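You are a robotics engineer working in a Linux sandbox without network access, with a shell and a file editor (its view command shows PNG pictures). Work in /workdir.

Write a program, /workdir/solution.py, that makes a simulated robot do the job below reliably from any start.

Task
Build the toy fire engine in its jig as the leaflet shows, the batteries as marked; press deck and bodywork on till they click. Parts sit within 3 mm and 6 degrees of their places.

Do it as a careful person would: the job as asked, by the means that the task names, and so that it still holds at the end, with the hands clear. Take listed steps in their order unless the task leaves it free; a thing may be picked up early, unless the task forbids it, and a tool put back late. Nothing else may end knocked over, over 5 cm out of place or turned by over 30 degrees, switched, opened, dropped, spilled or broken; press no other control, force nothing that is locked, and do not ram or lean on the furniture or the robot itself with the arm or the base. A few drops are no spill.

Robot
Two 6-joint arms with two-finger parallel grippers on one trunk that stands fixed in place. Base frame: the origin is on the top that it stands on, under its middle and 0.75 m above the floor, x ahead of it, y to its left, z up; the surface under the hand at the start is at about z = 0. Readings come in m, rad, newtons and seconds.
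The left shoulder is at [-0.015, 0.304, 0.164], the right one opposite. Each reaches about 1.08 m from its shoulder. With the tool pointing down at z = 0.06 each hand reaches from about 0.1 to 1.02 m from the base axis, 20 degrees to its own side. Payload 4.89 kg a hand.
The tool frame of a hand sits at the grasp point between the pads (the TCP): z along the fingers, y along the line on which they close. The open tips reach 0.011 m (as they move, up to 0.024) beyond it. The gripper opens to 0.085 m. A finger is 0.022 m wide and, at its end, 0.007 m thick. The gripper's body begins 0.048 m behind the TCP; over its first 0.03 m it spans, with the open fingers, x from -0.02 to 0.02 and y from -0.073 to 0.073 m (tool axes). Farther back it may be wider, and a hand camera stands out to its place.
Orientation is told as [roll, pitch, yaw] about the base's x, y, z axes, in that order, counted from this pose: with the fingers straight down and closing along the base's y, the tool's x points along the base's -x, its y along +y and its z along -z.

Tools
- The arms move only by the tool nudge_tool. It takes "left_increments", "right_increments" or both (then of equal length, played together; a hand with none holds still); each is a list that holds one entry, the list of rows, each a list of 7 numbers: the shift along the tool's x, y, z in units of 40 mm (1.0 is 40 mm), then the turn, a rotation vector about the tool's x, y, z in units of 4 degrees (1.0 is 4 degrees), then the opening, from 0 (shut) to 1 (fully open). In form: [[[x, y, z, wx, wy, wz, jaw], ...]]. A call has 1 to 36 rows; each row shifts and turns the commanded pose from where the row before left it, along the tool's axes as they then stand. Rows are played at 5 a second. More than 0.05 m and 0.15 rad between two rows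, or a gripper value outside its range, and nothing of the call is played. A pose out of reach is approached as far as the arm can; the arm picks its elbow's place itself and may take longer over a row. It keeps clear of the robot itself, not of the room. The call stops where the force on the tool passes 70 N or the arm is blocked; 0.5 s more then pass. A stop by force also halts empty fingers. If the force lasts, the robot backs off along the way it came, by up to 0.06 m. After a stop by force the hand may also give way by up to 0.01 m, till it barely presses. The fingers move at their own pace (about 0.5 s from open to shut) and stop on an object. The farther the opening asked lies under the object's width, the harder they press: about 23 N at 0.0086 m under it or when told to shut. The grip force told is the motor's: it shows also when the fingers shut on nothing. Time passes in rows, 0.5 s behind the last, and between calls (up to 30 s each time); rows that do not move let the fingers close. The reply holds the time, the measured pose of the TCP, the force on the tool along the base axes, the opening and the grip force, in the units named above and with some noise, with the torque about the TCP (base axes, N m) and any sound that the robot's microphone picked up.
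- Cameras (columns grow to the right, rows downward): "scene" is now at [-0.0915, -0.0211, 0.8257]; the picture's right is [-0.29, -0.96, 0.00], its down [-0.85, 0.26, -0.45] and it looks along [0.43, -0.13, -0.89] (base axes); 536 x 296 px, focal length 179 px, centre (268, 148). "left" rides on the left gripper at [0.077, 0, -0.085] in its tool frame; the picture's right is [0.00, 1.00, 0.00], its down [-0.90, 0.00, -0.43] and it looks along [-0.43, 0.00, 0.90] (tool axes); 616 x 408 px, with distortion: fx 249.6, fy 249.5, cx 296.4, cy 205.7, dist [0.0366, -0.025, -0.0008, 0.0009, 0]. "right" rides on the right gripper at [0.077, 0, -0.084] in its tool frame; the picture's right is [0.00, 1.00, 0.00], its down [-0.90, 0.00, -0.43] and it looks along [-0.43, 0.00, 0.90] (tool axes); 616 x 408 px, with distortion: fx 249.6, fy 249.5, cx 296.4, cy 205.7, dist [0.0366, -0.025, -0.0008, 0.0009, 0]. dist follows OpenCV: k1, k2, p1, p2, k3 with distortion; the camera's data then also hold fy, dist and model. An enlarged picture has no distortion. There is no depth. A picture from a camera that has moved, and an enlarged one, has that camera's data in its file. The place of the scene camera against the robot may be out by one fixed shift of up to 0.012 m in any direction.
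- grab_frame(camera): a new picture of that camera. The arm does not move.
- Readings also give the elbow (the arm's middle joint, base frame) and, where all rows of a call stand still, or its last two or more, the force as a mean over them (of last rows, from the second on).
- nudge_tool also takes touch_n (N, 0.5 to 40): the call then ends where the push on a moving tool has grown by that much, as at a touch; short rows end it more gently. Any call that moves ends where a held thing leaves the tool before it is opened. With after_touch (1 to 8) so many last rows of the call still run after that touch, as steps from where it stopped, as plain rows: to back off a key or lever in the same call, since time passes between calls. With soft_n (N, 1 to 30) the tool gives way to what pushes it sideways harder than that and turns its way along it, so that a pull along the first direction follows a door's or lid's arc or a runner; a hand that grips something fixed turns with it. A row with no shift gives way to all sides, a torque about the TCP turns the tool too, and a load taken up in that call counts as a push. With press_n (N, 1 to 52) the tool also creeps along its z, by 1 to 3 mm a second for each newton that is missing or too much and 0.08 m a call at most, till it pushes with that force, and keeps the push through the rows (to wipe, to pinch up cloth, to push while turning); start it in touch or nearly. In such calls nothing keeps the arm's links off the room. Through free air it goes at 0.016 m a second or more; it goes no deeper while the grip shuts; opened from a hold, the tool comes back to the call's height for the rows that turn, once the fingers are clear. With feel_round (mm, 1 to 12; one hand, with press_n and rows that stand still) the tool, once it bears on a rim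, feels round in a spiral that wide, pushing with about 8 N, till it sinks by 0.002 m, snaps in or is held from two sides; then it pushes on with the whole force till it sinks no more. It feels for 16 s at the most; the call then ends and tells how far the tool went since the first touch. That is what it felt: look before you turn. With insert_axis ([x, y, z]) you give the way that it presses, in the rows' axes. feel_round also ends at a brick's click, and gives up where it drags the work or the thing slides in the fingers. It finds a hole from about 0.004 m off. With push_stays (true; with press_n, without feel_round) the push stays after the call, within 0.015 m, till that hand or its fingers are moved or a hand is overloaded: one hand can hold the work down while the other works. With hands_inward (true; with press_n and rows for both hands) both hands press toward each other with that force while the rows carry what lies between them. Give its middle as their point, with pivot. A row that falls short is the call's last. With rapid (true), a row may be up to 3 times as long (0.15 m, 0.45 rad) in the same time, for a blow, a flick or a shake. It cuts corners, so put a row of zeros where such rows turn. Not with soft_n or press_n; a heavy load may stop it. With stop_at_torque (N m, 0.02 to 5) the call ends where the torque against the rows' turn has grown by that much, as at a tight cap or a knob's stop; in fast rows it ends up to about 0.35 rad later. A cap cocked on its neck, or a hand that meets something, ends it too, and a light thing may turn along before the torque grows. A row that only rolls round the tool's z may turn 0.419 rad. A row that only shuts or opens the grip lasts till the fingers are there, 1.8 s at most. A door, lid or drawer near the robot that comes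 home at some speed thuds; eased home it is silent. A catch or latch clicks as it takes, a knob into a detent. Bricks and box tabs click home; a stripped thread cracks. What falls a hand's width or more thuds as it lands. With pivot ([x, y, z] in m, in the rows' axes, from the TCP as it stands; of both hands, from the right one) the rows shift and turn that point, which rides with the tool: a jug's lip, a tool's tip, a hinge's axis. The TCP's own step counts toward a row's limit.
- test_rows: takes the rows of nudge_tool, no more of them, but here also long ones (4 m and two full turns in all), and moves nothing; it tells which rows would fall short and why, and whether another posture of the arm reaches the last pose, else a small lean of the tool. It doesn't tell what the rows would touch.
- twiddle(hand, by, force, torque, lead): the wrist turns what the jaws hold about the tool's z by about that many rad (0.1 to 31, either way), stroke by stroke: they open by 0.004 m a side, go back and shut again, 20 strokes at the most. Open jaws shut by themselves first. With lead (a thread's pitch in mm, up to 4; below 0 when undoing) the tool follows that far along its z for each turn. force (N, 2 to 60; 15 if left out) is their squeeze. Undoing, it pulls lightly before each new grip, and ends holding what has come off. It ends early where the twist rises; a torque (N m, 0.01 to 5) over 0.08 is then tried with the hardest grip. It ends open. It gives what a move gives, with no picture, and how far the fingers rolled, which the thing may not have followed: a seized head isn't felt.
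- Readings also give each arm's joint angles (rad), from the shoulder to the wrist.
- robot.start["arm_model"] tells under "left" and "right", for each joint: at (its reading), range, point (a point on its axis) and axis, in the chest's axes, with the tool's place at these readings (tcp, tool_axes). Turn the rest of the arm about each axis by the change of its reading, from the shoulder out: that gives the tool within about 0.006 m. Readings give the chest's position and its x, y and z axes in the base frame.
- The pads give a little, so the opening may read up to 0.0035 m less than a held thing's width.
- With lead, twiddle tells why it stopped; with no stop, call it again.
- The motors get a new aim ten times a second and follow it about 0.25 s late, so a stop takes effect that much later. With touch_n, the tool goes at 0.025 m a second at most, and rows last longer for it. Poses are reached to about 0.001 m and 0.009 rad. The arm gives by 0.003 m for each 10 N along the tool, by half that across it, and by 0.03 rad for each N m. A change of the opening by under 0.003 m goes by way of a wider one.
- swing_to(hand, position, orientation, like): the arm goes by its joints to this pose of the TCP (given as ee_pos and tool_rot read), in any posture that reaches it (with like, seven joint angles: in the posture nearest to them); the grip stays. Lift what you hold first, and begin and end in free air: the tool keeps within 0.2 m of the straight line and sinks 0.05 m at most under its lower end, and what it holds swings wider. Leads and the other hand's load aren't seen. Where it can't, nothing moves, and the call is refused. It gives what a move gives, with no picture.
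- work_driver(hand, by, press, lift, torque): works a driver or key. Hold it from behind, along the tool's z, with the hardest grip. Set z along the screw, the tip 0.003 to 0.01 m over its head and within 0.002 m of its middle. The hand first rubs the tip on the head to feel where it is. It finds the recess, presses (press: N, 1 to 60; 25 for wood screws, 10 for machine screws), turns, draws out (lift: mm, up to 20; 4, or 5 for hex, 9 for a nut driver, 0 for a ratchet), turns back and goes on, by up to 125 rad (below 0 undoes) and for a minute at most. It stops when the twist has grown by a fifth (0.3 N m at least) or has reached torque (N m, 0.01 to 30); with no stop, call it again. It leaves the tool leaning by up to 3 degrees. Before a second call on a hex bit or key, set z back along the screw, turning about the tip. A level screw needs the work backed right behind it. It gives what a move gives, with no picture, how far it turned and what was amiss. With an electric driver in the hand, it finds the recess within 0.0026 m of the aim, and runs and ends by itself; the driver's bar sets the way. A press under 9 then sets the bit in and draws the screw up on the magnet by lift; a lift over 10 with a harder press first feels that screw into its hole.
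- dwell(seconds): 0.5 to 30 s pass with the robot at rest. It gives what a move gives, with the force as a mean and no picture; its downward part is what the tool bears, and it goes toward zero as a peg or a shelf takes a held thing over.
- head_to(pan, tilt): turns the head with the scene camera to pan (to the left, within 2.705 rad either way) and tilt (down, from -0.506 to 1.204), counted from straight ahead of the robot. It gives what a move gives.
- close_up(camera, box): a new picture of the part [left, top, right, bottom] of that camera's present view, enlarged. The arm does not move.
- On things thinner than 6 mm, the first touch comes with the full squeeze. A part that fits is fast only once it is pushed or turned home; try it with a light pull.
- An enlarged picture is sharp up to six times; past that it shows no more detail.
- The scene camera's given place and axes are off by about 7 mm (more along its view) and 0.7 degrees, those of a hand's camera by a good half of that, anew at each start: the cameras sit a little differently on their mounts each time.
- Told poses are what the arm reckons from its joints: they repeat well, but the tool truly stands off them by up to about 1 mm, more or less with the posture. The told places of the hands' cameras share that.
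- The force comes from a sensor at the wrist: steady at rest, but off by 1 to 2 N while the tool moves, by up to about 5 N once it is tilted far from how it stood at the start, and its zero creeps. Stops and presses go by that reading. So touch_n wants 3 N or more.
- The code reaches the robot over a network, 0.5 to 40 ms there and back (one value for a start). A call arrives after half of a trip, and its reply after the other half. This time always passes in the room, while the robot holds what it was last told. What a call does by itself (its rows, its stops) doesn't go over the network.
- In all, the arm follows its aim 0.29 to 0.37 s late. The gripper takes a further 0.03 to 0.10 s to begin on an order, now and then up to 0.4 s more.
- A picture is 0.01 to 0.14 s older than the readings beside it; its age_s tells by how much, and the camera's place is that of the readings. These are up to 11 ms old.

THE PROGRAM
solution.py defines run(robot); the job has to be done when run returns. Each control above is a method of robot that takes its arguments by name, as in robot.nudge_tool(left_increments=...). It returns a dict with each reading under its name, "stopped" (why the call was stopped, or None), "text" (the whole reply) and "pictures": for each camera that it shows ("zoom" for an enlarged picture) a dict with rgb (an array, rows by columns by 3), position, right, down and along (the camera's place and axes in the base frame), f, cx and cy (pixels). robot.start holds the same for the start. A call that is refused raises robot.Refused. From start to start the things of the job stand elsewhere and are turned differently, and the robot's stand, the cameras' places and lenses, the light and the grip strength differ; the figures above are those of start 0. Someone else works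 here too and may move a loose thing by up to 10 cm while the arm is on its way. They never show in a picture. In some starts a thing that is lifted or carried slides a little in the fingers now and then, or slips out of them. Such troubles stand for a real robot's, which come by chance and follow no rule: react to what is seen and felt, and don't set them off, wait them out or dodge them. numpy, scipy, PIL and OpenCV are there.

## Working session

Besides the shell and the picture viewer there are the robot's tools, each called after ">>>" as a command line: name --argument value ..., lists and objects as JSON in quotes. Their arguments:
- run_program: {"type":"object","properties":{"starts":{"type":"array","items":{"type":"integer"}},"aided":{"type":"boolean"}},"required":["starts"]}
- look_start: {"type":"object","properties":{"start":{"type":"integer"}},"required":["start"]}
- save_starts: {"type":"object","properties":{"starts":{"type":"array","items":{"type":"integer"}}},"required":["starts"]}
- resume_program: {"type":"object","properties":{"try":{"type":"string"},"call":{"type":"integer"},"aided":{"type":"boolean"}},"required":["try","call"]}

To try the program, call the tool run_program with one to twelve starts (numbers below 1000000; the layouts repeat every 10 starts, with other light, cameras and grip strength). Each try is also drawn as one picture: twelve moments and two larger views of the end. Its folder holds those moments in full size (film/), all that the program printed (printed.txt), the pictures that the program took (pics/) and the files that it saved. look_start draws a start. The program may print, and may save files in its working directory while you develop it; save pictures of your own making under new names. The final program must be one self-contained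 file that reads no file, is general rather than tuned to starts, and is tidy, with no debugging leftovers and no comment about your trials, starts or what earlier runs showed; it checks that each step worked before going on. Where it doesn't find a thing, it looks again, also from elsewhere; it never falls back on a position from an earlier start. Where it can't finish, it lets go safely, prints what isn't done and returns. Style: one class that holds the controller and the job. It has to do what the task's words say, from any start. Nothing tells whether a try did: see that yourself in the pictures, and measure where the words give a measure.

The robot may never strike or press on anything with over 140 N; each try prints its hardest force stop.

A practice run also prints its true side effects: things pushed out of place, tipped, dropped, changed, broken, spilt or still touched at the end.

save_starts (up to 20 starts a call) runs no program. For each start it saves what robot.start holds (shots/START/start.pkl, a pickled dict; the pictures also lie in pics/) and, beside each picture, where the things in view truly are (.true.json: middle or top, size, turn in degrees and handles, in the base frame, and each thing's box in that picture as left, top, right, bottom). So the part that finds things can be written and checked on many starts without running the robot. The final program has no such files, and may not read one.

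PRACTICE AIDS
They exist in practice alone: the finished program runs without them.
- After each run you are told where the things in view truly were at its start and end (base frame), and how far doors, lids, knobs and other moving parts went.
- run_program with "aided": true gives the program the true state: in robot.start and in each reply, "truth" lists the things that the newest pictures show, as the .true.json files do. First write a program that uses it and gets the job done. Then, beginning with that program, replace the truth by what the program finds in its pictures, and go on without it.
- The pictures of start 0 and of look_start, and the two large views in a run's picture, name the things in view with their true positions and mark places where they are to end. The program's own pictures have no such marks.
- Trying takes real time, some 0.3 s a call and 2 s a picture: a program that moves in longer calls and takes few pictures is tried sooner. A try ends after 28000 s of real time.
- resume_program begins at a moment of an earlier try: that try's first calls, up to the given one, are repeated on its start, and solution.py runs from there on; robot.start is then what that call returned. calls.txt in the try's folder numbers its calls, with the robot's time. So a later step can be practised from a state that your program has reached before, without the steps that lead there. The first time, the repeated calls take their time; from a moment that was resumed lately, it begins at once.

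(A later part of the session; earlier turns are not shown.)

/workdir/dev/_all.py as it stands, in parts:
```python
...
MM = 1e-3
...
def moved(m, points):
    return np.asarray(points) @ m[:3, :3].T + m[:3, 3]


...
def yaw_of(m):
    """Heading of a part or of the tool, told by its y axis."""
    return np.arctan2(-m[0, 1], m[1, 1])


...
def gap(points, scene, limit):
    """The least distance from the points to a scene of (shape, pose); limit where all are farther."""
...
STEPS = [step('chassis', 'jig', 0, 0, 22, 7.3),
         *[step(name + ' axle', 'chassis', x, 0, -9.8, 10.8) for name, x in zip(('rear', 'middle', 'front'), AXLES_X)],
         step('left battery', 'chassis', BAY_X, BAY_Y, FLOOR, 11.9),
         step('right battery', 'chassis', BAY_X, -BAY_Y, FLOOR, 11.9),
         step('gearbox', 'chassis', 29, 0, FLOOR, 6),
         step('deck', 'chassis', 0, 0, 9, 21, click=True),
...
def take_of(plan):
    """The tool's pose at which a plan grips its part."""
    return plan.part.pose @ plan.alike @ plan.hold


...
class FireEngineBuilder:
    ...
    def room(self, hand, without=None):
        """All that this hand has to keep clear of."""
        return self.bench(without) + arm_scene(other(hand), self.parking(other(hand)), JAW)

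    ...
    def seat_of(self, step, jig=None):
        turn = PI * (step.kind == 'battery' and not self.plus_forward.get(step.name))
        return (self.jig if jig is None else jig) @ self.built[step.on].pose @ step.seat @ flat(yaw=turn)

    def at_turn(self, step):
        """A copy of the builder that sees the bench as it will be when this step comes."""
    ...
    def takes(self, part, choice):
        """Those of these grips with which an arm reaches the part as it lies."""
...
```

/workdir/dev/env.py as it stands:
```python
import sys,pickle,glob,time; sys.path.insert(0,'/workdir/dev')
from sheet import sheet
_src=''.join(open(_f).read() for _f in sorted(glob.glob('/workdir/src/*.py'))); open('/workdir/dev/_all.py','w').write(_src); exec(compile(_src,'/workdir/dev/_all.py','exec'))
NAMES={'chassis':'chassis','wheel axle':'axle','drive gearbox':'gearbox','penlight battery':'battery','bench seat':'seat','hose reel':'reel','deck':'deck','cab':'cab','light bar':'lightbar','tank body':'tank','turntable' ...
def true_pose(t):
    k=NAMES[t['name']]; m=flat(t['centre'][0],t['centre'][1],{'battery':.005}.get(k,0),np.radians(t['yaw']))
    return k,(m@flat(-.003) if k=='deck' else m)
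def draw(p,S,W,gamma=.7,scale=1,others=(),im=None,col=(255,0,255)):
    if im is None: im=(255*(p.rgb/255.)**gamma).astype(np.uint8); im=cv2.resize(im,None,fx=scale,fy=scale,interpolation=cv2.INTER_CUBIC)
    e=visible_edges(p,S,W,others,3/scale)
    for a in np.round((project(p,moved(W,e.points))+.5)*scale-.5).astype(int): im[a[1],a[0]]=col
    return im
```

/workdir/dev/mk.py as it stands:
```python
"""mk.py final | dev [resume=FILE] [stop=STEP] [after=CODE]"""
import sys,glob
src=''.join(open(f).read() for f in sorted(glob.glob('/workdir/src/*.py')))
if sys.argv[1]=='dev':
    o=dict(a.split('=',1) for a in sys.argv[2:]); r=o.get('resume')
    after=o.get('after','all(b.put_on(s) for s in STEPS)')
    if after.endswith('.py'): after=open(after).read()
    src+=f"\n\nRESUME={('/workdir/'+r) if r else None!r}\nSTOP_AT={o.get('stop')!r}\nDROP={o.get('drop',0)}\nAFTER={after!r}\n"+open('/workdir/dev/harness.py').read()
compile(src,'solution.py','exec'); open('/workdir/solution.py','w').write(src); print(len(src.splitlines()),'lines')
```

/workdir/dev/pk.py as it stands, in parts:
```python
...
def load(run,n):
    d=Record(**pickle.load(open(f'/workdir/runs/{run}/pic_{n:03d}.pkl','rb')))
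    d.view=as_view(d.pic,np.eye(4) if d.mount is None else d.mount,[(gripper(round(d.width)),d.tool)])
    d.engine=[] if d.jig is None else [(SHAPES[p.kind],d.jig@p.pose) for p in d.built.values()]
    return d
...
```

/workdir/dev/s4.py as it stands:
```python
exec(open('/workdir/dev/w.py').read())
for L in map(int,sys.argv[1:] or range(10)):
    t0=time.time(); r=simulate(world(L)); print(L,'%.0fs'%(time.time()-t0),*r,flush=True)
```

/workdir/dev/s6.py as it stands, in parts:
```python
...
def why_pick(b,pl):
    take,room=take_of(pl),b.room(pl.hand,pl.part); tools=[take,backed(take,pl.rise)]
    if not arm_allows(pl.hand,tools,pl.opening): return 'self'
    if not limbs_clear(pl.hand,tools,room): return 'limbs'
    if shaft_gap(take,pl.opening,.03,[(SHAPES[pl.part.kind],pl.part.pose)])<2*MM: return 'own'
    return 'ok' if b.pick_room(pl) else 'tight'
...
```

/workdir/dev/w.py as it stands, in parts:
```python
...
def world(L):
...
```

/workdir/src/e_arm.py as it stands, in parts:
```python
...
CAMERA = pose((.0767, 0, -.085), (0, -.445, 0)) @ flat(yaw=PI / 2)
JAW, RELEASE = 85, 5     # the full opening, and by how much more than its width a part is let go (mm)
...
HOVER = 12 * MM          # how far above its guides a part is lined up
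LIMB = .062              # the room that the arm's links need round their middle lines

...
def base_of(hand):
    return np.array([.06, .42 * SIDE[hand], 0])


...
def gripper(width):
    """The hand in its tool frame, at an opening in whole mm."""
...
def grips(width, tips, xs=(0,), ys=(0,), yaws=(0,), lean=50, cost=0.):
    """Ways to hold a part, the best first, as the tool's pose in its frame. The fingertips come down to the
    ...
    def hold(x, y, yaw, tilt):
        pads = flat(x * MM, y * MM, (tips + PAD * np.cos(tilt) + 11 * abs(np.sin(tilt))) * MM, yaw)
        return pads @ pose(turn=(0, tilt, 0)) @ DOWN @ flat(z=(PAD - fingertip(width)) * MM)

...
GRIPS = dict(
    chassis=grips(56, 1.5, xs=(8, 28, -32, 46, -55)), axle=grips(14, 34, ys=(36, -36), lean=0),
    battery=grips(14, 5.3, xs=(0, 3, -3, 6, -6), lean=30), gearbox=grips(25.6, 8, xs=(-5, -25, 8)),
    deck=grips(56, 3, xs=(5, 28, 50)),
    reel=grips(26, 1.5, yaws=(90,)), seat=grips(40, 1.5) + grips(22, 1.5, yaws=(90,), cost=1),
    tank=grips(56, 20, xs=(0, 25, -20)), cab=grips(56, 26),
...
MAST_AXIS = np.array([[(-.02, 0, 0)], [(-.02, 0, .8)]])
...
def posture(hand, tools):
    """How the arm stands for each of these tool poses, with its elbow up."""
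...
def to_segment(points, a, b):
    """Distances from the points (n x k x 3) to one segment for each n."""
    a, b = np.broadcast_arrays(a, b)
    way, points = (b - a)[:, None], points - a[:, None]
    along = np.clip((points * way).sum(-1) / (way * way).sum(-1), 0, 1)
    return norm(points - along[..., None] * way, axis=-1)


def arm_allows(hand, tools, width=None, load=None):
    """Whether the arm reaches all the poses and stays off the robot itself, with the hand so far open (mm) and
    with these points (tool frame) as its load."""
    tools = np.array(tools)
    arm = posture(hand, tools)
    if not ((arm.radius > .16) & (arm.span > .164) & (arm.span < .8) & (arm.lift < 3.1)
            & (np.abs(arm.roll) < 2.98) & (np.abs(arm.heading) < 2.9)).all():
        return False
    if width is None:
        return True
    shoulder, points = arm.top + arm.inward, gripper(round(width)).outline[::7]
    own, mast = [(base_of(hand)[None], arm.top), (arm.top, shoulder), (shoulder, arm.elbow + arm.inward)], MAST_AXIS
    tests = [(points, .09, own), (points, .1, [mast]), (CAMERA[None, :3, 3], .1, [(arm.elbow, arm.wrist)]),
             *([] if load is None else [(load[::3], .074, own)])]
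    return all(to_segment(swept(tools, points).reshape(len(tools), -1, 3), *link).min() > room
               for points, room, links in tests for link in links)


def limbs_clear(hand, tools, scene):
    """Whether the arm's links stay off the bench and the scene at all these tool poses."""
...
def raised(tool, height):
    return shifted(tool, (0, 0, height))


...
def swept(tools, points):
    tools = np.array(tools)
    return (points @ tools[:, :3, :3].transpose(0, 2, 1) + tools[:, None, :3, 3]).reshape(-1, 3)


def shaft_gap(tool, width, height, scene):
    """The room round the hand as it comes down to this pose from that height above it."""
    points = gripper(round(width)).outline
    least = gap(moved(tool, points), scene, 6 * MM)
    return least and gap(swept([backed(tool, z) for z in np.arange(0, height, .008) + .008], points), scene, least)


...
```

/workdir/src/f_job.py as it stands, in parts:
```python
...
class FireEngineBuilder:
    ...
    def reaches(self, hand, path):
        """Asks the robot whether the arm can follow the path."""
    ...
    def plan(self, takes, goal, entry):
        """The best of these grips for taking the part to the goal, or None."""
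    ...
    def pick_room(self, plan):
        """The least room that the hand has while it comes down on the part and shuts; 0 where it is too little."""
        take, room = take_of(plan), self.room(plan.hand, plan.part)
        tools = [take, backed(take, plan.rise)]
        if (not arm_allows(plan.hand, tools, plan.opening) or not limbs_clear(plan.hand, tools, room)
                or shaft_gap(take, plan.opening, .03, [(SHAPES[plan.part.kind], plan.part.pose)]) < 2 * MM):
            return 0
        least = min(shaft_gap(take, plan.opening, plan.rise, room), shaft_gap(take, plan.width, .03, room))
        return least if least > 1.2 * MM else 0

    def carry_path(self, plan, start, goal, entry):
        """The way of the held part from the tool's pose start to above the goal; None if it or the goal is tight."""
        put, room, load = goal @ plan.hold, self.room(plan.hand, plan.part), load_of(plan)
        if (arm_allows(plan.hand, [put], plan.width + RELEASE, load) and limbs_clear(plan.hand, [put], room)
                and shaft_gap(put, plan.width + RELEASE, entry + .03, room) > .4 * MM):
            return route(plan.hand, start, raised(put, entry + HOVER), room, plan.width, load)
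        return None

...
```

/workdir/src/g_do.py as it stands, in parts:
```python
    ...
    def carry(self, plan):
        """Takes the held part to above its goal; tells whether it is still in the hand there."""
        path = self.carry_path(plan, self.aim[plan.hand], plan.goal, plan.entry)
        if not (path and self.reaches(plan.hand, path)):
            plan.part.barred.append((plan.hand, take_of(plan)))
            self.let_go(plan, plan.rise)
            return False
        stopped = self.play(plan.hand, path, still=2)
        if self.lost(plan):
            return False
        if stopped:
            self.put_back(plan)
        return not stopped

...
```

```bash
cd /workdir && cat dev/r3.py; cat > dev/s7.py <<'EOF'
exec(open('/workdir/dev/s6.py').read().split("if __name__")[0])
def margins(hand,tool,width):
    tools=np.array([tool]); arm=posture(hand,tools)
    shoulder, points = arm.top + arm.inward, gripper(round(width)).outline[::7]
    own=[(base_of(hand)[None], arm.top), (arm.top, shoulder), (shoulder, arm.elbow + arm.inward)]
    P=swept(tools,points).reshape(1,-1,3); cam=swept(tools,CAMERA[None,:3,3]).reshape(1,-1,3)
    return dict(span=arm.span[0].round(3),roll=arm.roll[0].round(2),own=[to_segment(P,*l).min().round(3) for l in own],mast=to_segment(P,*MAST_AXIS).min().round(3),cam=to_segment(cam,arm.elbow,arm.wrist).min().round(3))
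b=world(7); st=[s for s in STEPS if s.name=='right battery'][0]; b=b.at_turn(st); goal=b.seat_of(st)
for g in grips(14,5.3,xs=(0,3,-3),lean=30):
    put=goal@g.hold
    print(np.round(g.hold[0,3]/MM),np.round(put[:3,2],2),round(np.degrees(yaw_of(put))),margins('right',put,19),round(shaft_gap(put,19,.04,b.room('right'))/MM,1)) if put[1,2]<.01 else 0
print()
b=world(3); st=[s for s in STEPS if s.name=='seat'][0]; b=b.at_turn(st); p=[p for p in b.loose if p.kind=='seat'][0]
for pl in b.takes(p,GRIPS['seat']):
    if pl.opening-pl.width<10 and why_pick(b,pl)=='ok':
        t=take_of(pl); print(pl.hand,np.round(t[:3,2],2),round(np.degrees(yaw_of(t))),[margins(pl.hand,raised(t,h),pl.width) for h in (0,.07)], gap(moved(raised(t,.07),gripper(pl.width).outline),b.room(pl.hand,p),.02))
EOF
export OMP_NUM_THREADS=1 OPENBLAS_NUM_THREADS=1; python dev/s7.py | sed 's/np.float64//g'
```

```text
exec(open('/workdir/dev/env.py').read()); import re,collections
D=[d for r in ('012_start2','012_start3') for d in pickle.load(open(f'/workdir/runs/{r}/reach.pkl','rb'))]
C=collections.Counter(); t0=time.time()
for T,w,n,rep in D:
    txt=' '.join(map(str,rep.values())); m=re.match(r'row ([\d, ]+)',txt); R=[int(x) for x in re.findall(r'\d+',m.group(1))] if m else []
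    if rep and (n not in R or 'joint 6' in txt[:90]): continue
    a=arm_allows('right',[T],w); C[('bad' if rep else 'ok',a)]+=1
    if a and rep: print(np.round(T[:3,3]-base_of('right'),3),np.round(T[:3,2],2),round(np.degrees(yaw_of(T))),w,txt[txt.find('short by'):][:60])
print(C,time.time()-t0,len(gripper(50).outline))
-0.0 [ 0.  0. -1.] 90 {'span': (0.144), 'roll': (2.18), 'own': [(0.131), (0.094), (0.1)], 'mast': (0.44), 'cam': (0.225)} 0.6
4.0 [-0.   -0.17 -0.98] 90 {'span': (0.142), 'roll': (1.93), 'own': [(0.134), (0.111), (0.118)], 'mast': (0.403), 'cam': (0.195)} 0.6
7.0 [-0.   -0.34 -0.94] 90 {'span': (0.147), 'roll': (1.69), 'own': [(0.138), (0.126), (0.139)], 'mast': (0.367), 'cam': (0.164)} 0.6
10.0 [-0.   -0.5  -0.87] 90 {'span': (0.159), 'roll': (1.46), 'own': [(0.145), (0.139), (0.159)], 'mast': (0.335), 'cam': (0.135)} 0.6
10.0 [-0.   -0.5  -0.87] -90 {'span': (0.159), 'roll': (-1.68), 'own': [(0.144), (0.14), (0.165)], 'mast': (0.33), 'cam': (0.239)} 0.6
7.0 [-0.   -0.34 -0.94] -90 {'span': (0.147), 'roll': (-1.45), 'own': [(0.138), (0.129), (0.144)], 'mast': (0.363), 'cam': (0.248)} 0.6
4.0 [-0.   -0.17 -0.98] -90 {'span': (0.142), 'roll': (-1.21), 'own': [(0.134), (0.114), (0.122)], 'mast': (0.378), 'cam': (0.255)} 0.6
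0.0 [-0. -0. -1.] -90 {'span': (0.144), 'roll': (-0.96), 'own': [(0.132), (0.096), (0.099)], 'mast': (0.395), 'cam': (0.258)} 0.6
3.0 [ 0.  0. -1.] 90 {'span': (0.144), 'roll': (2.17), 'own': [(0.131), (0.094), (0.1)], 'mast': (0.438), 'cam': (0.224)} 0.6
7.0 [-0.   -0.17 -0.98] 90 {'span': (0.143), 'roll': (1.92), 'own': [(0.134), (0.111), (0.119)], 'mast': (0.401), 'cam': (0.194)} 0.6
10.0 [-0.   -0.34 -0.94] 90 {'span': (0.148), 'roll': (1.67), 'own': [(0.139), (0.127), (0.14)], 'mast': (0.365), 'cam': (0.163)} 0.6
13.0 [-0.   -0.5  -0.87] 90 {'span': (0.161), 'roll': (1.45), 'own': [(0.146), (0.14), (0.16)], 'mast': (0.333), 'cam': (0.134)} 0.0
13.0 [-0.   -0.5  -0.87] -90 {'span': (0.161), 'roll': (-1.69), 'own': [(0.145), (0.141), (0.166)], 'mast': (0.328), 'cam': (0.239)} 0.0
10.0 [-0.   -0.34 -0.94] -90 {'span': (0.148), 'roll': (-1.47), 'own': [(0.139), (0.13), (0.145)], 'mast': (0.361), 'cam': (0.249)} 0.6
7.0 [-0.   -0.17 -0.98] -90 {'span': (0.143), 'roll': (-1.23), 'own': [(0.135), (0.115), (0.122)], 'mast': (0.376), 'cam': (0.256)} 0.6
3.0 [-0. -0. -1.] -90 {'span': (0.144), 'roll': (-0.98), 'own': [(0.132), (0.096), (0.101)], 'mast': (0.393), 'cam': (0.259)} 0.6
-3.0 [ 0.  0. -1.] 90 {'span': (0.144), 'roll': (2.2), 'own': [(0.131), (0.095), (0.101)], 'mast': (0.443), 'cam': (0.225)} 0.0
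1.0 [-0.   -0.17 -0.98] 90 {'span': (0.141), 'roll': (1.95), 'own': [(0.133), (0.11), (0.118)], 'mast': (0.406), 'cam': (0.196)} 0.0
4.0 [-0.   -0.34 -0.94] 90 {'span': (0.145), 'roll': (1.71), 'own': [(0.137), (0.125), (0.139)], 'mast': (0.37), 'cam': (0.165)} 0.0
7.0 [-0.   -0.5  -0.87] 90 {'span': (0.157), 'roll': (1.48), 'own': [(0.144), (0.138), (0.159)], 'mast': (0.337), 'cam': (0.136)} 0.6
7.0 [-0.   -0.5  -0.87] -90 {'span': (0.157), 'roll': (-1.66), 'own': [(0.143), (0.139), (0.165)], 'mast': (0.332), 'cam': (0.238)} 0.6
4.0 [-0.   -0.34 -0.94] -90 {'span': (0.145), 'roll': (-1.43), 'own': [(0.137), (0.129), (0.144)], 'mast': (0.365), 'cam': (0.248)} 0.0
1.0 [-0.   -0.17 -0.98] -90 {'span': (0.141), 'roll': (-1.19), 'own': [(0.133), (0.114), (0.122)], 'mast': (0.38), 'cam': (0.255)} 0.0
-3.0 [-0. -0. -1.] -90 {'span': (0.144), 'roll': (-0.94), 'own': [(0.132), (0.096), (0.097)], 'mast': (0.397), 'cam': (0.257)} 0.0

left [-0.5   0.07 -0.87] 172 [{'span': (0.345), 'roll': (-2.45), 'own': [(0.335), (0.308), (0.308)], 'mast': (0.096), 'cam': (0.269)}, {'span': (0.373), 'roll': (-2.45), 'own': [(0.335), (0.301), (0.301)], 'mast': (0.096), 'cam': (0.269)}] 0.02
right [-0.5   0.07 -0.87] 172 [{'span': (0.352), 'roll': (2.14), 'own': [(0.372), (0.336), (0.335)], 'mast': (0.096), 'cam': (0.264)}, {'span': (0.378), 'roll': (2.14), 'own': [(0.372), (0.33), (0.328)], 'mast': (0.096), 'cam': (0.264)}] 0.02
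```

```bash
cd /workdir && cat > dev/r4.py <<'EOF'
exec(open('/workdir/dev/s7.py').read().split("b=world(7)")[0]); import re
st=pickle.load(open('/workdir/shots/0/start.pkl','rb')); print([j['range'] for j in st['arm_model']['right']['joints']] if 'joints' in st['arm_model']['right'] else st['arm_model']['right'])
D=[d for r in ('012_start2','012_start3') for d in pickle.load(open(f'/workdir/runs/{r}/reach.pkl','rb'))]
rows=[]
for T,w,n,rep in D:
    txt=' '.join(map(str,rep.values())); m=re.match(r'row ([\d, ]+)',txt); R=[int(x) for x in re.findall(r'\d+',m.group(1))] if m else []
    if rep and (n not in R or 'joint 6' in txt[:90]): continue
    M=margins('right',T,w); rows.append((M,txt[txt.find('short by'):][:90] if rep else 'OK'))
print('span'); 
for M,t in sorted(rows,key=lambda r:r[0]['span']):
    if .135<M['span']<.175 and min(M['own'])>.085: print(M['span'],min(M['own']),M['cam'],t[:80])
print('mast')
for M,t in sorted(rows,key=lambda r:r[0]['mast']):
    if .06<M['mast']<.115: print(M['mast'],t[:80])
EOF
export OMP_NUM_THREADS=1 OPENBLAS_NUM_THREADS=1; python dev/r4.py | cut -c1-400
```

```text
{'at': [-0.54943, -0.3365, 0.0, 1.83661, 1.50046, 1.57097, -0.54995], 'range': [[-2.96706, 2.96706], [-1.65806, 1.95477], [0.0, 0.0], [0.03491, 2.86234], [-1.15192, 4.76475], [-2.96706, 2.96706], [-3.05433, 3.05433]], 'point': [[0.06, -0.42, 0.0], [0.1321, -0.3023, 0.0], [0.1321, -0.3023, 0.0], [-0.056, -0.3408, 0.4012], [0.2775, -0.5449, 0.4289], [0.3438, -0.4366, 0.4289], [0.4291, -0.4889, 0.329
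span
0.15 0.134 0.281 short by 0.006 m and 0.0 rad; no clear posture reaches the last pose from here; 
0.15 0.12 0.272 short by 0.008 m and 0.0 rad; no clear posture reaches the last pose from here; 
0.151 0.155 0.127 OK
0.151 0.092 0.286 short by 0.005 m and 0.0 rad; no clear posture reaches the last pose from here; 
0.151 0.149 0.287 OK
0.151 0.089 0.213 OK
0.152 0.164 0.29 OK
0.153 0.105 0.296 OK
0.153 0.127 0.275 OK
0.154 0.139 0.23 OK
0.154 0.114 0.101 OK
0.156 0.141 0.247 short by 0.048 m and 0.017 rad; another posture of the arm reaches the last pose
0.156 0.174 0.262 OK
0.158 0.178 0.299 OK
0.159 0.171 0.237 OK
0.159 0.121 0.146 OK
0.159 0.122 0.267 OK
0.16 0.134 0.244 OK
0.16 0.162 0.219 OK
0.16 0.094 0.244 short by 0.07 m and 0.122 rad; no clear posture reaches the last pose from here)
0.162 0.178 0.205 OK
0.162 0.182 0.284 OK
0.162 0.104 0.24 OK
0.164 0.204 0.258 OK
0.164 0.178 0.221 short by 0.072 m and 0.087 rad; another posture of the arm reaches the last pose
0.164 0.086 0.141 OK
0.164 0.137 0.216 OK
0.165 0.104 0.196 OK
0.166 0.194 0.224 OK
0.168 0.124 0.188 OK
0.169 0.163 0.189 OK
0.17 0.177 0.221 OK
0.17 0.1 0.288 OK
0.171 0.168 0.279 OK
0.171 0.171 0.134 OK
0.171 0.178 0.27 OK
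0.171 0.114 0.235 OK
0.172 0.111 0.274 OK
0.172 0.116 0.21 OK
0.173 0.137 0.288 OK
0.174 0.108 0.26 OK
mast
0.069 short by 0.013 m and 0.017 rad; another posture of the arm reaches the last pose
0.07 short by 0.019 m and 0.0 rad; another posture of the arm reaches the last pose)
0.071 OK
0.074 short by 0.031 m and 0.035 rad; another posture of the arm reaches the last pose
0.075 OK
0.078 short by 0.035 m and 0.0 rad; another posture of the arm reaches the last pose)
0.083 short by 0.04 m and 0.0 rad; another posture of the arm reaches the last pose)
0.084 short by 0.012 m and 0.017 rad; another posture of the arm reaches the last pose
0.088 OK
0.093 OK
0.095 OK
0.096 OK
0.097 OK
0.099 OK
0.1 OK
0.103 OK
0.103 OK
0.104 OK
0.105 OK
0.106 OK
0.109 OK
0.113 short by 0.072 m and 0.087 rad; another posture of the arm reaches the last pose
0.113 short by 0.008 m and 0.0 rad; no clear posture reaches the last pose from here; 
0.113 short by 0.009 m and 0.0 rad; no clear posture reaches the last pose from here; 
0.113 OK
```

```bash
cd /workdir && cat > /tmp/sub.py <<'EOF'
def sub(f,a,b):
    f='/workdir/'+f; s=open(f).read(); assert s.count(a)==1,(f,a,s.count(a)); open(f,'w').write(s.replace(a,b))
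EOF
cat > /tmp/ed6.py <<'EOF'
from sub import sub
f='src/e_arm.py'
sub(f,"(arm.span > .164)","(arm.span > .155)")
sub(f,"(points, .1, [mast])","(points, .091, [mast])")
sub(f,"battery=grips(14, 5.3, xs=(0, 3, -3, 6, -6), lean=30)","battery=grips(14, 4.3, xs=(0, 3, -3), lean=30)")
sub(f,"axle=grips(14, 34, ys","axle=grips(14, 32.5, ys")
sub(f,"LIMB = .062 ","SHORT = 1.2 * MM         # how far above its place a part may be let go\nLIMB = .062 ")
f='src/f_job.py'
sub(f,"shaft_gap(put, plan.width + RELEASE, entry + .03, room) > .4 * MM","shaft_gap(raised(put, SHORT), plan.width + RELEASE, entry + .03, room) > .4 * MM")
sub(f,"""        if (not arm_allows(plan.hand, tools, plan.opening) or not limbs_clear(plan.hand, tools, room)
""","""        if (not all(arm_allows(plan.hand, tools, width) for width in (plan.opening, plan.width))
                or not limbs_clear(plan.hand, tools, room)
""")
sub('src/g_do.py',"self.reaches(plan.hand, path)):\n            plan.part.barred","self.reaches(plan.hand, path + [plan.goal @ plan.hold])):\n            plan.part.barred")
EOF
PYTHONPATH=/tmp python /tmp/ed6.py; export OMP_NUM_THREADS=1 OPENBLAS_NUM_THREADS=1; (python dev/s4.py 3 1 > /tmp/o1.txt 2>&1 &  python dev/s4.py 7 6 5 > /tmp/o2.txt 2>&1; wait); cat /tmp/o1.txt /tmp/o2.txt; python dev/mk.py dev
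```

```text
3 14s True [ree>L6.0/30d/g2] cha:L3.1/20d axl:L0.2 axl:L0.2 axl:L1.4/15d bat:L0.3 bat:L0.5 gea:L0.2 dec:L2.0/20d ree:L0.1 ree:L1.2/10d sea:L3.6/20d tan:L0.2 cab:R3.5 tur:R0.8 lig:R0.5 lad:R0.2
1 16s True [ree>R2.3/10d] [lig>L4.4/10d] cha:L0.2 axl:L0.1 axl:L0.4 axl:R2.0 bat:R0.4 bat:R0.4 gea:R1.0 dec:R0.9 ree:R0.1 ree:R0.2 sea:R0.6 tan:R0.6 cab:R0.8 tur:R0.5 lig:R0.8 lad:R0.4
7 12s True [sea>R3.8/20d/g2] [dec>R0.9/10d] cha:R2.5/20d axl:R0.3 axl:R0.3 axl:R0.2 bat:R1.1 [bat>R0.5] bat:R4.5/30d gea:R1.2 dec:R1.6 ree:R0.2 ree:R1.8/10d sea:R0.3 tan:R1.3/10d cab:R0.5 tur:R0.8 lig:R0.3 lad:R0.9
6 16s True [lad>R9.2/40d/g4] cha:R1.0 axl:R0.2 axl:R0.3 axl:R0.3 bat:R0.5 bat:R0.4 gea:R3.3/10d/g1 dec:R0.9 ree:R0.1 ree:R3.4/20d/g2 sea:R0.5 tan:R0.7 cab:R2.2/20d tur:R0.4 lig:R0.2 lad:R1.5/10d
5 5s True cha:R5.2/10d axl:R0.9 axl:L1.7 axl:L0.4 bat:L0.3 bat:L0.5 gea:L4.0/20d/g4 dec:L0.6 ree:L0.1 ree:L0.3 sea:L0.5 tan:L0.2 cab:L2.0/20d tur:L1.2/10d lig:L0.5 lad:L0.2
1783 lines
```

>>> run_program --starts '[0,1,3,4]' --aided true

```text
start 0: the program ran to its end; ended at 437 s after 315 calls; force stops 0; side effects: none; picture: runs/013_start0/film.png
truly, at the start (base frame, m): chassis middle [0.155, 0.008, 0.015], turned 69.0 degrees; wheel axle middle [0.243, 0.228, 0.022], turned -3.0 degrees; wheel axle middle [0.35, 0.201, 0.022], turned -94.0 degrees; wheel axle middle [0.387, -0.299, 0.022], turned 50.0 degrees; drive gearbox middle [0.09, -0.241, 0.011], turned -31.0 degrees; penlight battery middle [0.448, -0.112, 0.012], turned 1.0 degrees; penlight battery middle [0.449, -0.159, 0.012], turned 1.0 degrees; bench seat middle [0.425, -0.447, 0.017], turned 2.0 degrees; hose reel middle [0.467, -0.288, 0.01], turned -73.0 degrees; hose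 reel middle [0.283, -0.052, 0.01], turned 94.0 degrees; deck middle [0.154, -0.565, 0.018], turned -4.0 degrees; cab middle [0.395, -0.755, 0.029], turned 7.0 degrees; light bar middle [0.515, -0.542, 0.008], turned -149.0 degrees; tank body middle [0.366, -0.592, 0.029], turned 88.0 degrees; turntable middle [0.456, -0.381, 0.012], turned -90.0 degrees; ladder middle [0.45, -0.59, 0.006], turned -98.0 degrees
truly, at the end (base frame, m): chassis middle [0.275, -0.281, 0.037], turned -90.0 degrees; wheel axle middle [0.276, -0.38, 0.034], turned -90.0 degrees; wheel axle middle [0.274, -0.238, 0.034], turned -90.0 degrees; wheel axle middle [0.274, -0.167, 0.034], turned 91.0 degrees; penlight battery middle [0.289, -0.203, 0.033], turned -90.0 degrees; penlight battery middle [0.259, -0.204, 0.033], turned 90.0 degrees; bench seat middle [0.275, -0.369, 0.076], turned -90.0 degrees; hose reel middle [0.259, -0.17, 0.062], turned -42.0 degrees; hose reel middle [0.288, -0.17, 0.062], turned 63.0 degrees; deck middle [0.275, -0.284, 0.049], turned -90.0 degrees; cab middle [0.395, -0.755, 0.029], turned 7.0 degrees; light bar middle [0.515, -0.542, 0.008], turned -149.0 degrees; tank body middle [0.322, -0.577, 0.029], turned 87.0 degrees; turntable middle [0.456, -0.381, 0.012], turned -90.0 degrees; ladder middle [0.45, -0.59, 0.006], turned -98.0 degrees; leaflet middle [0.617, -0.271, 0.133], turned -88.0 degrees
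slid gearbox 197 [0.8, 0.6, -0.7] [-0.1, 1.1, -0.1]
slid left reel 240 [-0.1, 2.9, -3.0] [2.7, -0.2, -0.0]
slid right reel 272 [-0.1, 2.0, -1.3] [2.5, 0.0, 0.0]
Traceback (most recent call last):
  File "solution.py", line 1781, in run
    else: b.build()
          ~~~~~~~^^
  File "solution.py", line 1643, in build
    all(self.put_on(step) for step in STEPS)
    ~~~^^^^^^^^^^^^^^^^^^^^^^^^^^^^^^^^^^^^^
  File "solution.py", line 1643, in <genexpr>
    all(self.put_on(step) for step in STEPS)
        ~~~~~~~~~~~^^^^^^
  File "solution.py", line 1772, in put_on
    return super().put_on(step)
           ~~~~~~~~~~~~~~^^^^^^
  File "solution.py", line 1628, in put_on
    if self.fit_in(plan) and self.finish(plan.part, clicks):
       ~~~~~~~~~~~^^^^^^
  File "solution.py", line 1584, in fit_in
    if not (self.pick(plan) and self.carry(plan)):
            ~~~~~~~~~^^^^^^
  File "solution.py", line 1720, in pick
    ok=super().pick(plan)
  File "solution.py", line 1397, in pick
    self.find_again(part)
    ~~~~~~~~~~~~~~~^^^^^^
  File "solution.py", line 1269, in find_again
    if not (views and self.search_for(part.kind, views)):
                      ~~~~~~~~~~~~~~~^^^^^^^^^^^^^^^^^^
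  File "solution.py", line 1745, in search_for
    CUR.depth+=1; ok=super().search_for(kind,views); CUR.depth-=1
                     ~~~~~~~~~~~~~~~~~~^^^^^^^^^^^^
  File "solution.py", line 1191, in search_for
    guesses = [settle(views, kind, place, known, (3, 2, 1)) for place in guesses]
               ~~~~~~^^^^^^^^^^^^^^^^^^^^^^^^^^^^^^^^^^^^^^
  File "solution.py", line 670, in settle
    return fit(views, body, place, (6 * MM, 6 * MM, 6 * MM, .15, turn, turn), others, pose(middle_of(body, flat())),
TypeError: fit() takes from 4 to 6 positional arguments but 7 were given

calls 315 t 436.5 wall 739

start 1: the program ran to its end; ended at 543 s after 396 calls; force stops 0; side effects: none; picture: runs/013_start1/film.png
truly, at the start (base frame, m): chassis middle [0.243, 0.03, 0.015], turned -92.0 degrees; wheel axle middle [0.407, 0.214, 0.022], turned 132.0 degrees; wheel axle middle [0.065, -0.119, 0.022], turned 117.0 degrees; wheel axle middle [0.164, -0.221, 0.022], turned -177.0 degrees; drive gearbox middle [0.365, -0.238, 0.011], turned -97.0 degrees; penlight battery middle [0.439, -0.085, 0.012], turned 2.0 degrees; penlight battery middle [0.441, -0.131, 0.012], turned 2.0 degrees; bench seat middle [0.164, -0.115, 0.017], turned -45.0 degrees; hose reel middle [0.321, -0.098, 0.01], turned -9.0 degrees; hose reel middle [0.342, -0.382, 0.01], turned 64.0 degrees; deck middle [0.171, -0.688, 0.018], turned -48.0 degrees; cab middle [0.353, -0.702, 0.029], turned 52.0 degrees; light bar middle [0.104, -0.288, 0.008], turned 31.0 degrees; tank body middle [0.365, -0.492, 0.029], turned 92.0 degrees; turntable middle [0.404, -0.345, 0.012], turned 131.0 degrees; ladder middle [0.48, -0.621, 0.006], turned -68.0 degrees
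truly, at the end (base frame, m): chassis middle [0.274, -0.279, 0.037], turned -90.0 degrees; wheel axle middle [0.274, -0.237, 0.034], turned 90.0 degrees; wheel axle middle [0.274, -0.166, 0.034], turned 91.0 degrees; wheel axle middle [0.275, -0.379, 0.034], turned 90.0 degrees; drive gearbox middle [0.275, -0.308, 0.037], turned -90.0 degrees; penlight battery middle [0.289, -0.203, 0.033], turned -90.0 degrees; penlight battery middle [0.259, -0.202, 0.033], turned 90.0 degrees; bench seat middle [0.275, -0.368, 0.076], turned -90.0 degrees; hose reel middle [0.26, -0.169, 0.062], turned -70.0 degrees; hose reel middle [0.288, -0.169, 0.062], turned 94.0 degrees; deck middle [0.274, -0.282, 0.049], turned -90.0 degrees; cab middle [0.275, -0.378, 0.081], turned -90.0 degrees; light bar middle [0.181, -0.065, 0.008], turned 36.0 degrees; tank body middle [0.274, -0.272, 0.081], turned -90.0 degrees; turntable middle [0.275, -0.222, 0.108], turned -90.0 degrees; ladder middle [0.48, -0.621, 0.006], turned -68.0 degrees
slid left reel 250 [-0.4, 3.5, -3.3] [2.3, -0.4, 0.0]
slid right reel 283 [-0.1, 1.9, -0.9] [3.2, 0.0, 0.0]
pick failed lightbar 384
Traceback (most recent call last):
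  File "solution.py", line 1781, in run
    else: b.build()
          ~~~~~~~^^
  File "solution.py", line 1643, in build
    all(self.put_on(step) for step in STEPS)
    ~~~^^^^^^^^^^^^^^^^^^^^^^^^^^^^^^^^^^^^^
  File "solution.py", line 1643, in <genexpr>
    all(self.put_on(step) for step in STEPS)
        ~~~~~~~~~~~^^^^^^
  File "solution.py", line 1772, in put_on
    return super().put_on(step)
           ~~~~~~~~~~~~~~^^^^^^
  File "solution.py", line 1628, in put_on
    if self.fit_in(plan) and self.finish(plan.part, clicks):
       ~~~~~~~~~~~^^^^^^
  File "solution.py", line 1584, in fit_in
    if not (self.pick(plan) and self.carry(plan)):
            ~~~~~~~~~^^^^^^
  File "solution.py", line 1720, in pick
    ok=super().pick(plan)
  File "solution.py", line 1397, in pick
    self.find_again(part)
    ~~~~~~~~~~~~~~~^^^^^^
  File "solution.py", line 1269, in find_again
    if not (views and self.search_for(part.kind, views)):
                      ~~~~~~~~~~~~~~~^^^^^^^^^^^^^^^^^^
  File "solution.py", line 1745, in search_for
    CUR.depth+=1; ok=super().search_for(kind,views); CUR.depth-=1
                     ~~~~~~~~~~~~~~~~~~^^^^^^^^^^^^
  File "solution.py", line 1191, in search_for
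    guesses = [settle(views, kind, place, known, (3, 2, 1)) for place in guesses]
               ~~~~~~^^^^^^^^^^^^^^^^^^^^^^^^^^^^^^^^^^^^^^
  File "solution.py", line 670, in settle
    return fit(views, body, place, (6 * MM, 6 * MM, 6 * MM, .15, turn, turn), others, pose(middle_of(body, flat())),
TypeError: fit() takes from 4 to 6 positional arguments but 7 were given

calls 396 t 542.8 wall 865

start 3: the program ran to its end; ended at 131 s after 79 calls; force stops 0; side effects: none; picture: runs/013_start3/film.png
truly, at the start (base frame, m): chassis middle [0.262, 0.386, 0.015], turned -82.0 degrees; wheel axle middle [0.509, 0.48, 0.022], turned 18.0 degrees; wheel axle middle [0.041, 0.25, 0.022], turned -146.0 degrees; wheel axle middle [0.061, 0.125, 0.022], turned 77.0 degrees; drive gearbox middle [0.376, 0.102, 0.011], turned -89.0 degrees; penlight battery middle [0.463, 0.204, 0.012], turned 8.0 degrees; penlight battery middle [0.47, 0.158, 0.012], turned 8.0 degrees; bench seat middle [0.085, 0.026, 0.017], turned -8.0 degrees; hose reel middle [0.555, 0.275, 0.01], turned 172.0 degrees; hose reel middle [0.521, -0.338, 0.01], turned 98.0 degrees; deck middle [0.223, -0.346, 0.018], turned -106.0 degrees; cab middle [0.479, -0.456, 0.029], turned -49.0 degrees; light bar middle [0.29, -0.167, 0.008], turned -95.0 degrees; tank body middle [0.428, -0.225, 0.029], turned -79.0 degrees; turntable middle [0.192, -0.033, 0.012], turned -40.0 degrees; ladder middle [0.42, -0.1, 0.006], turned -169.0 degrees
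truly, at the end (base frame, m): chassis middle [0.216, 0.424, 0.015], turned -88.0 degrees; wheel axle middle [0.509, 0.48, 0.022], turned 18.0 degrees; wheel axle middle [0.041, 0.25, 0.022], turned -146.0 degrees; wheel axle middle [0.061, 0.125, 0.022], turned 77.0 degrees; drive gearbox middle [0.376, 0.102, 0.011], turned -89.0 degrees; penlight battery middle [0.463, 0.204, 0.012], turned 8.0 degrees; penlight battery middle [0.47, 0.158, 0.012], turned 8.0 degrees; bench seat middle [0.085, 0.026, 0.017], turned -8.0 degrees; hose reel middle [0.555, 0.275, 0.01], turned 172.0 degrees; hose reel middle [0.521, -0.338, 0.01], turned 98.0 degrees; deck middle [0.223, -0.346, 0.018], turned -106.0 degrees; cab middle [0.479, -0.456, 0.029], turned -49.0 degrees; light bar middle [0.29, -0.167, 0.008], turned -95.0 degrees; tank body middle [0.428, -0.225, 0.029], turned -79.0 degrees; turntable middle [0.192, -0.033, 0.012], turned -40.0 degrees; ladder middle [0.42, -0.1, 0.006], turned -169.0 degrees
Traceback (most recent call last):
  File "solution.py", line 1781, in run
    else: b.build()
          ~~~~~~~^^
  File "solution.py", line 1643, in build
    all(self.put_on(step) for step in STEPS)
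    ~~~^^^^^^^^^^^^^^^^^^^^^^^^^^^^^^^^^^^^^
  File "solution.py", line 1643, in <genexpr>
    all(self.put_on(step) for step in STEPS)
        ~~~~~~~~~~~^^^^^^
  File "solution.py", line 1772, in put_on
    return super().put_on(step)
           ~~~~~~~~~~~~~~^^^^^^
  File "solution.py", line 1628, in put_on
    if self.fit_in(plan) and self.finish(plan.part, clicks):
       ~~~~~~~~~~~^^^^^^
  File "solution.py", line 1584, in fit_in
    if not (self.pick(plan) and self.carry(plan)):
            ~~~~~~~~~^^^^^^
  File "solution.py", line 1720, in pick
    ok=super().pick(plan)
  File "solution.py", line 1397, in pick
    self.find_again(part)
    ~~~~~~~~~~~~~~~^^^^^^
  File "solution.py", line 1269, in find_again
    if not (views and self.search_for(part.kind, views)):
                      ~~~~~~~~~~~~~~~^^^^^^^^^^^^^^^^^^
  File "solution.py", line 1745, in search_for
    CUR.depth+=1; ok=super().search_for(kind,views); CUR.depth-=1
                     ~~~~~~~~~~~~~~~~~~^^^^^^^^^^^^
  File "solution.py", line 1191, in search_for
    guesses = [settle(views, kind, place, known, (3, 2, 1)) for place in guesses]
               ~~~~~~^^^^^^^^^^^^^^^^^^^^^^^^^^^^^^^^^^^^^^
  File "solution.py", line 670, in settle
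    return fit(views, body, place, (6 * MM, 6 * MM, 6 * MM, .15, turn, turn), others, pose(middle_of(body, flat())),
TypeError: fit() takes from 4 to 6 positional arguments but 7 were given

calls 79 t 131.1 wall 173

start 4: the program ran to its end; ended at 227 s after 173 calls; force stops 0; side effects: none; picture: runs/013_start4/film.png
truly, at the start (base frame, m): chassis middle [0.179, 0.112, 0.015], turned 78.0 degrees; wheel axle middle [0.259, 0.176, 0.022], turned -12.0 degrees; wheel axle middle [0.453, 0.227, 0.022], turned -55.0 degrees; wheel axle middle [0.374, -0.092, 0.022], turned 177.0 degrees; drive gearbox middle [0.16, -0.119, 0.011], turned 85.0 degrees; penlight battery middle [0.46, -0.107, 0.012], turned -6.0 degrees; penlight battery middle [0.455, -0.153, 0.012], turned -6.0 degrees; bench seat middle [0.468, -0.616, 0.017], turned 167.0 degrees; hose reel middle [0.21, -0.262, 0.01], turned -176.0 degrees; hose reel middle [0.46, 0.018, 0.01], turned 165.0 degrees; deck middle [0.354, -0.63, 0.018], turned -84.0 degrees; cab middle [0.413, -0.356, 0.029], turned 37.0 degrees; light bar middle [0.384, -0.273, 0.008], turned -99.0 degrees; tank body middle [0.086, -0.622, 0.029], turned 111.0 degrees; turntable middle [0.446, -0.713, 0.012], turned -110.0 degrees; ladder middle [0.488, -0.383, 0.006], turned -90.0 degrees
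truly, at the end (base frame, m): chassis middle [0.276, -0.28, 0.037], turned -90.0 degrees; wheel axle middle [0.276, -0.238, 0.034], turned -90.0 degrees; wheel axle middle [0.277, -0.165, 0.034], turned -90.0 degrees; wheel axle middle [0.276, -0.379, 0.034], turned 90.0 degrees; drive gearbox middle [0.16, -0.119, 0.011], turned 85.0 degrees; penlight battery middle [0.461, -0.107, 0.012], turned -6.0 degrees; penlight battery middle [0.29, -0.202, 0.033], turned -90.0 degrees; hose reel middle [0.21, -0.262, 0.01], turned -176.0 degrees; hose reel middle [0.46, 0.018, 0.01], turned 165.0 degrees; deck middle [0.354, -0.63, 0.018], turned -84.0 degrees; cab middle [0.413, -0.356, 0.029], turned 37.0 degrees; light bar middle [0.384, -0.273, 0.008], turned -99.0 degrees; tank body middle [0.086, -0.622, 0.029], turned 111.0 degrees; ladder middle [0.409, -0.485, 0.006], turned -61.0 degrees; battery rest middle [0.458, -0.13, 0.004], turned -96.0 degrees; wheel rest middle [0.365, 0.055, 0.005], turned -90.0 degrees
pick failed ladder 38
slid front axle 121 [0.4, -0.2, -6.4] [0.4, 0.0, -0.3]
Traceback (most recent call last):
  File "solution.py", line 1781, in run
    else: b.build()
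          ~~~~~~~^^
  File "solution.py", line 1643, in build
    all(self.put_on(step) for step in STEPS)
    ~~~^^^^^^^^^^^^^^^^^^^^^^^^^^^^^^^^^^^^^
  File "solution.py", line 1643, in <genexpr>
    all(self.put_on(step) for step in STEPS)
        ~~~~~~~~~~~^^^^^^
  File "solution.py", line 1772, in put_on
    return super().put_on(step)
           ~~~~~~~~~~~~~~^^^^^^
  File "solution.py", line 1628, in put_on
    if self.fit_in(plan) and self.finish(plan.part, clicks):
       ~~~~~~~~~~~^^^^^^
  File "solution.py", line 1584, in fit_in
    if not (self.pick(plan) and self.carry(plan)):
                                ~~~~~~~~~~^^^^^^
  File "solution.py", line 1726, in carry
    ok=super().carry(plan); CUR.drop=False
  File "solution.py", line 1437, in carry
    if self.lost(plan):
       ~~~~~~~~~^^^^^^
  File "solution.py", line 1426, in lost
    self.find_again(plan.part)
    ~~~~~~~~~~~~~~~^^^^^^^^^^^
  File "solution.py", line 1269, in find_again
    if not (views and self.search_for(part.kind, views)):
                      ~~~~~~~~~~~~~~~^^^^^^^^^^^^^^^^^^
  File "solution.py", line 1745, in search_for
    CUR.depth+=1; ok=super().search_for(kind,views); CUR.depth-=1
                     ~~~~~~~~~~~~~~~~~~^^^^^^^^^^^^
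  File "solution.py", line 1191, in search_for
    guesses = [settle(views, kind, place, known, (3, 2, 1)) for place in guesses]
               ~~~~~~^^^^^^^^^^^^^^^^^^^^^^^^^^^^^^^^^^^^^^
  File "solution.py", line 670, in settle
    return fit(views, body, place, (6 * MM, 6 * MM, 6 * MM, .15, turn, turn), others, pose(middle_of(body, flat())),
TypeError: fit() takes from 4 to 6 positional arguments but 7 were given

calls 173 t 226.7 wall 341
```

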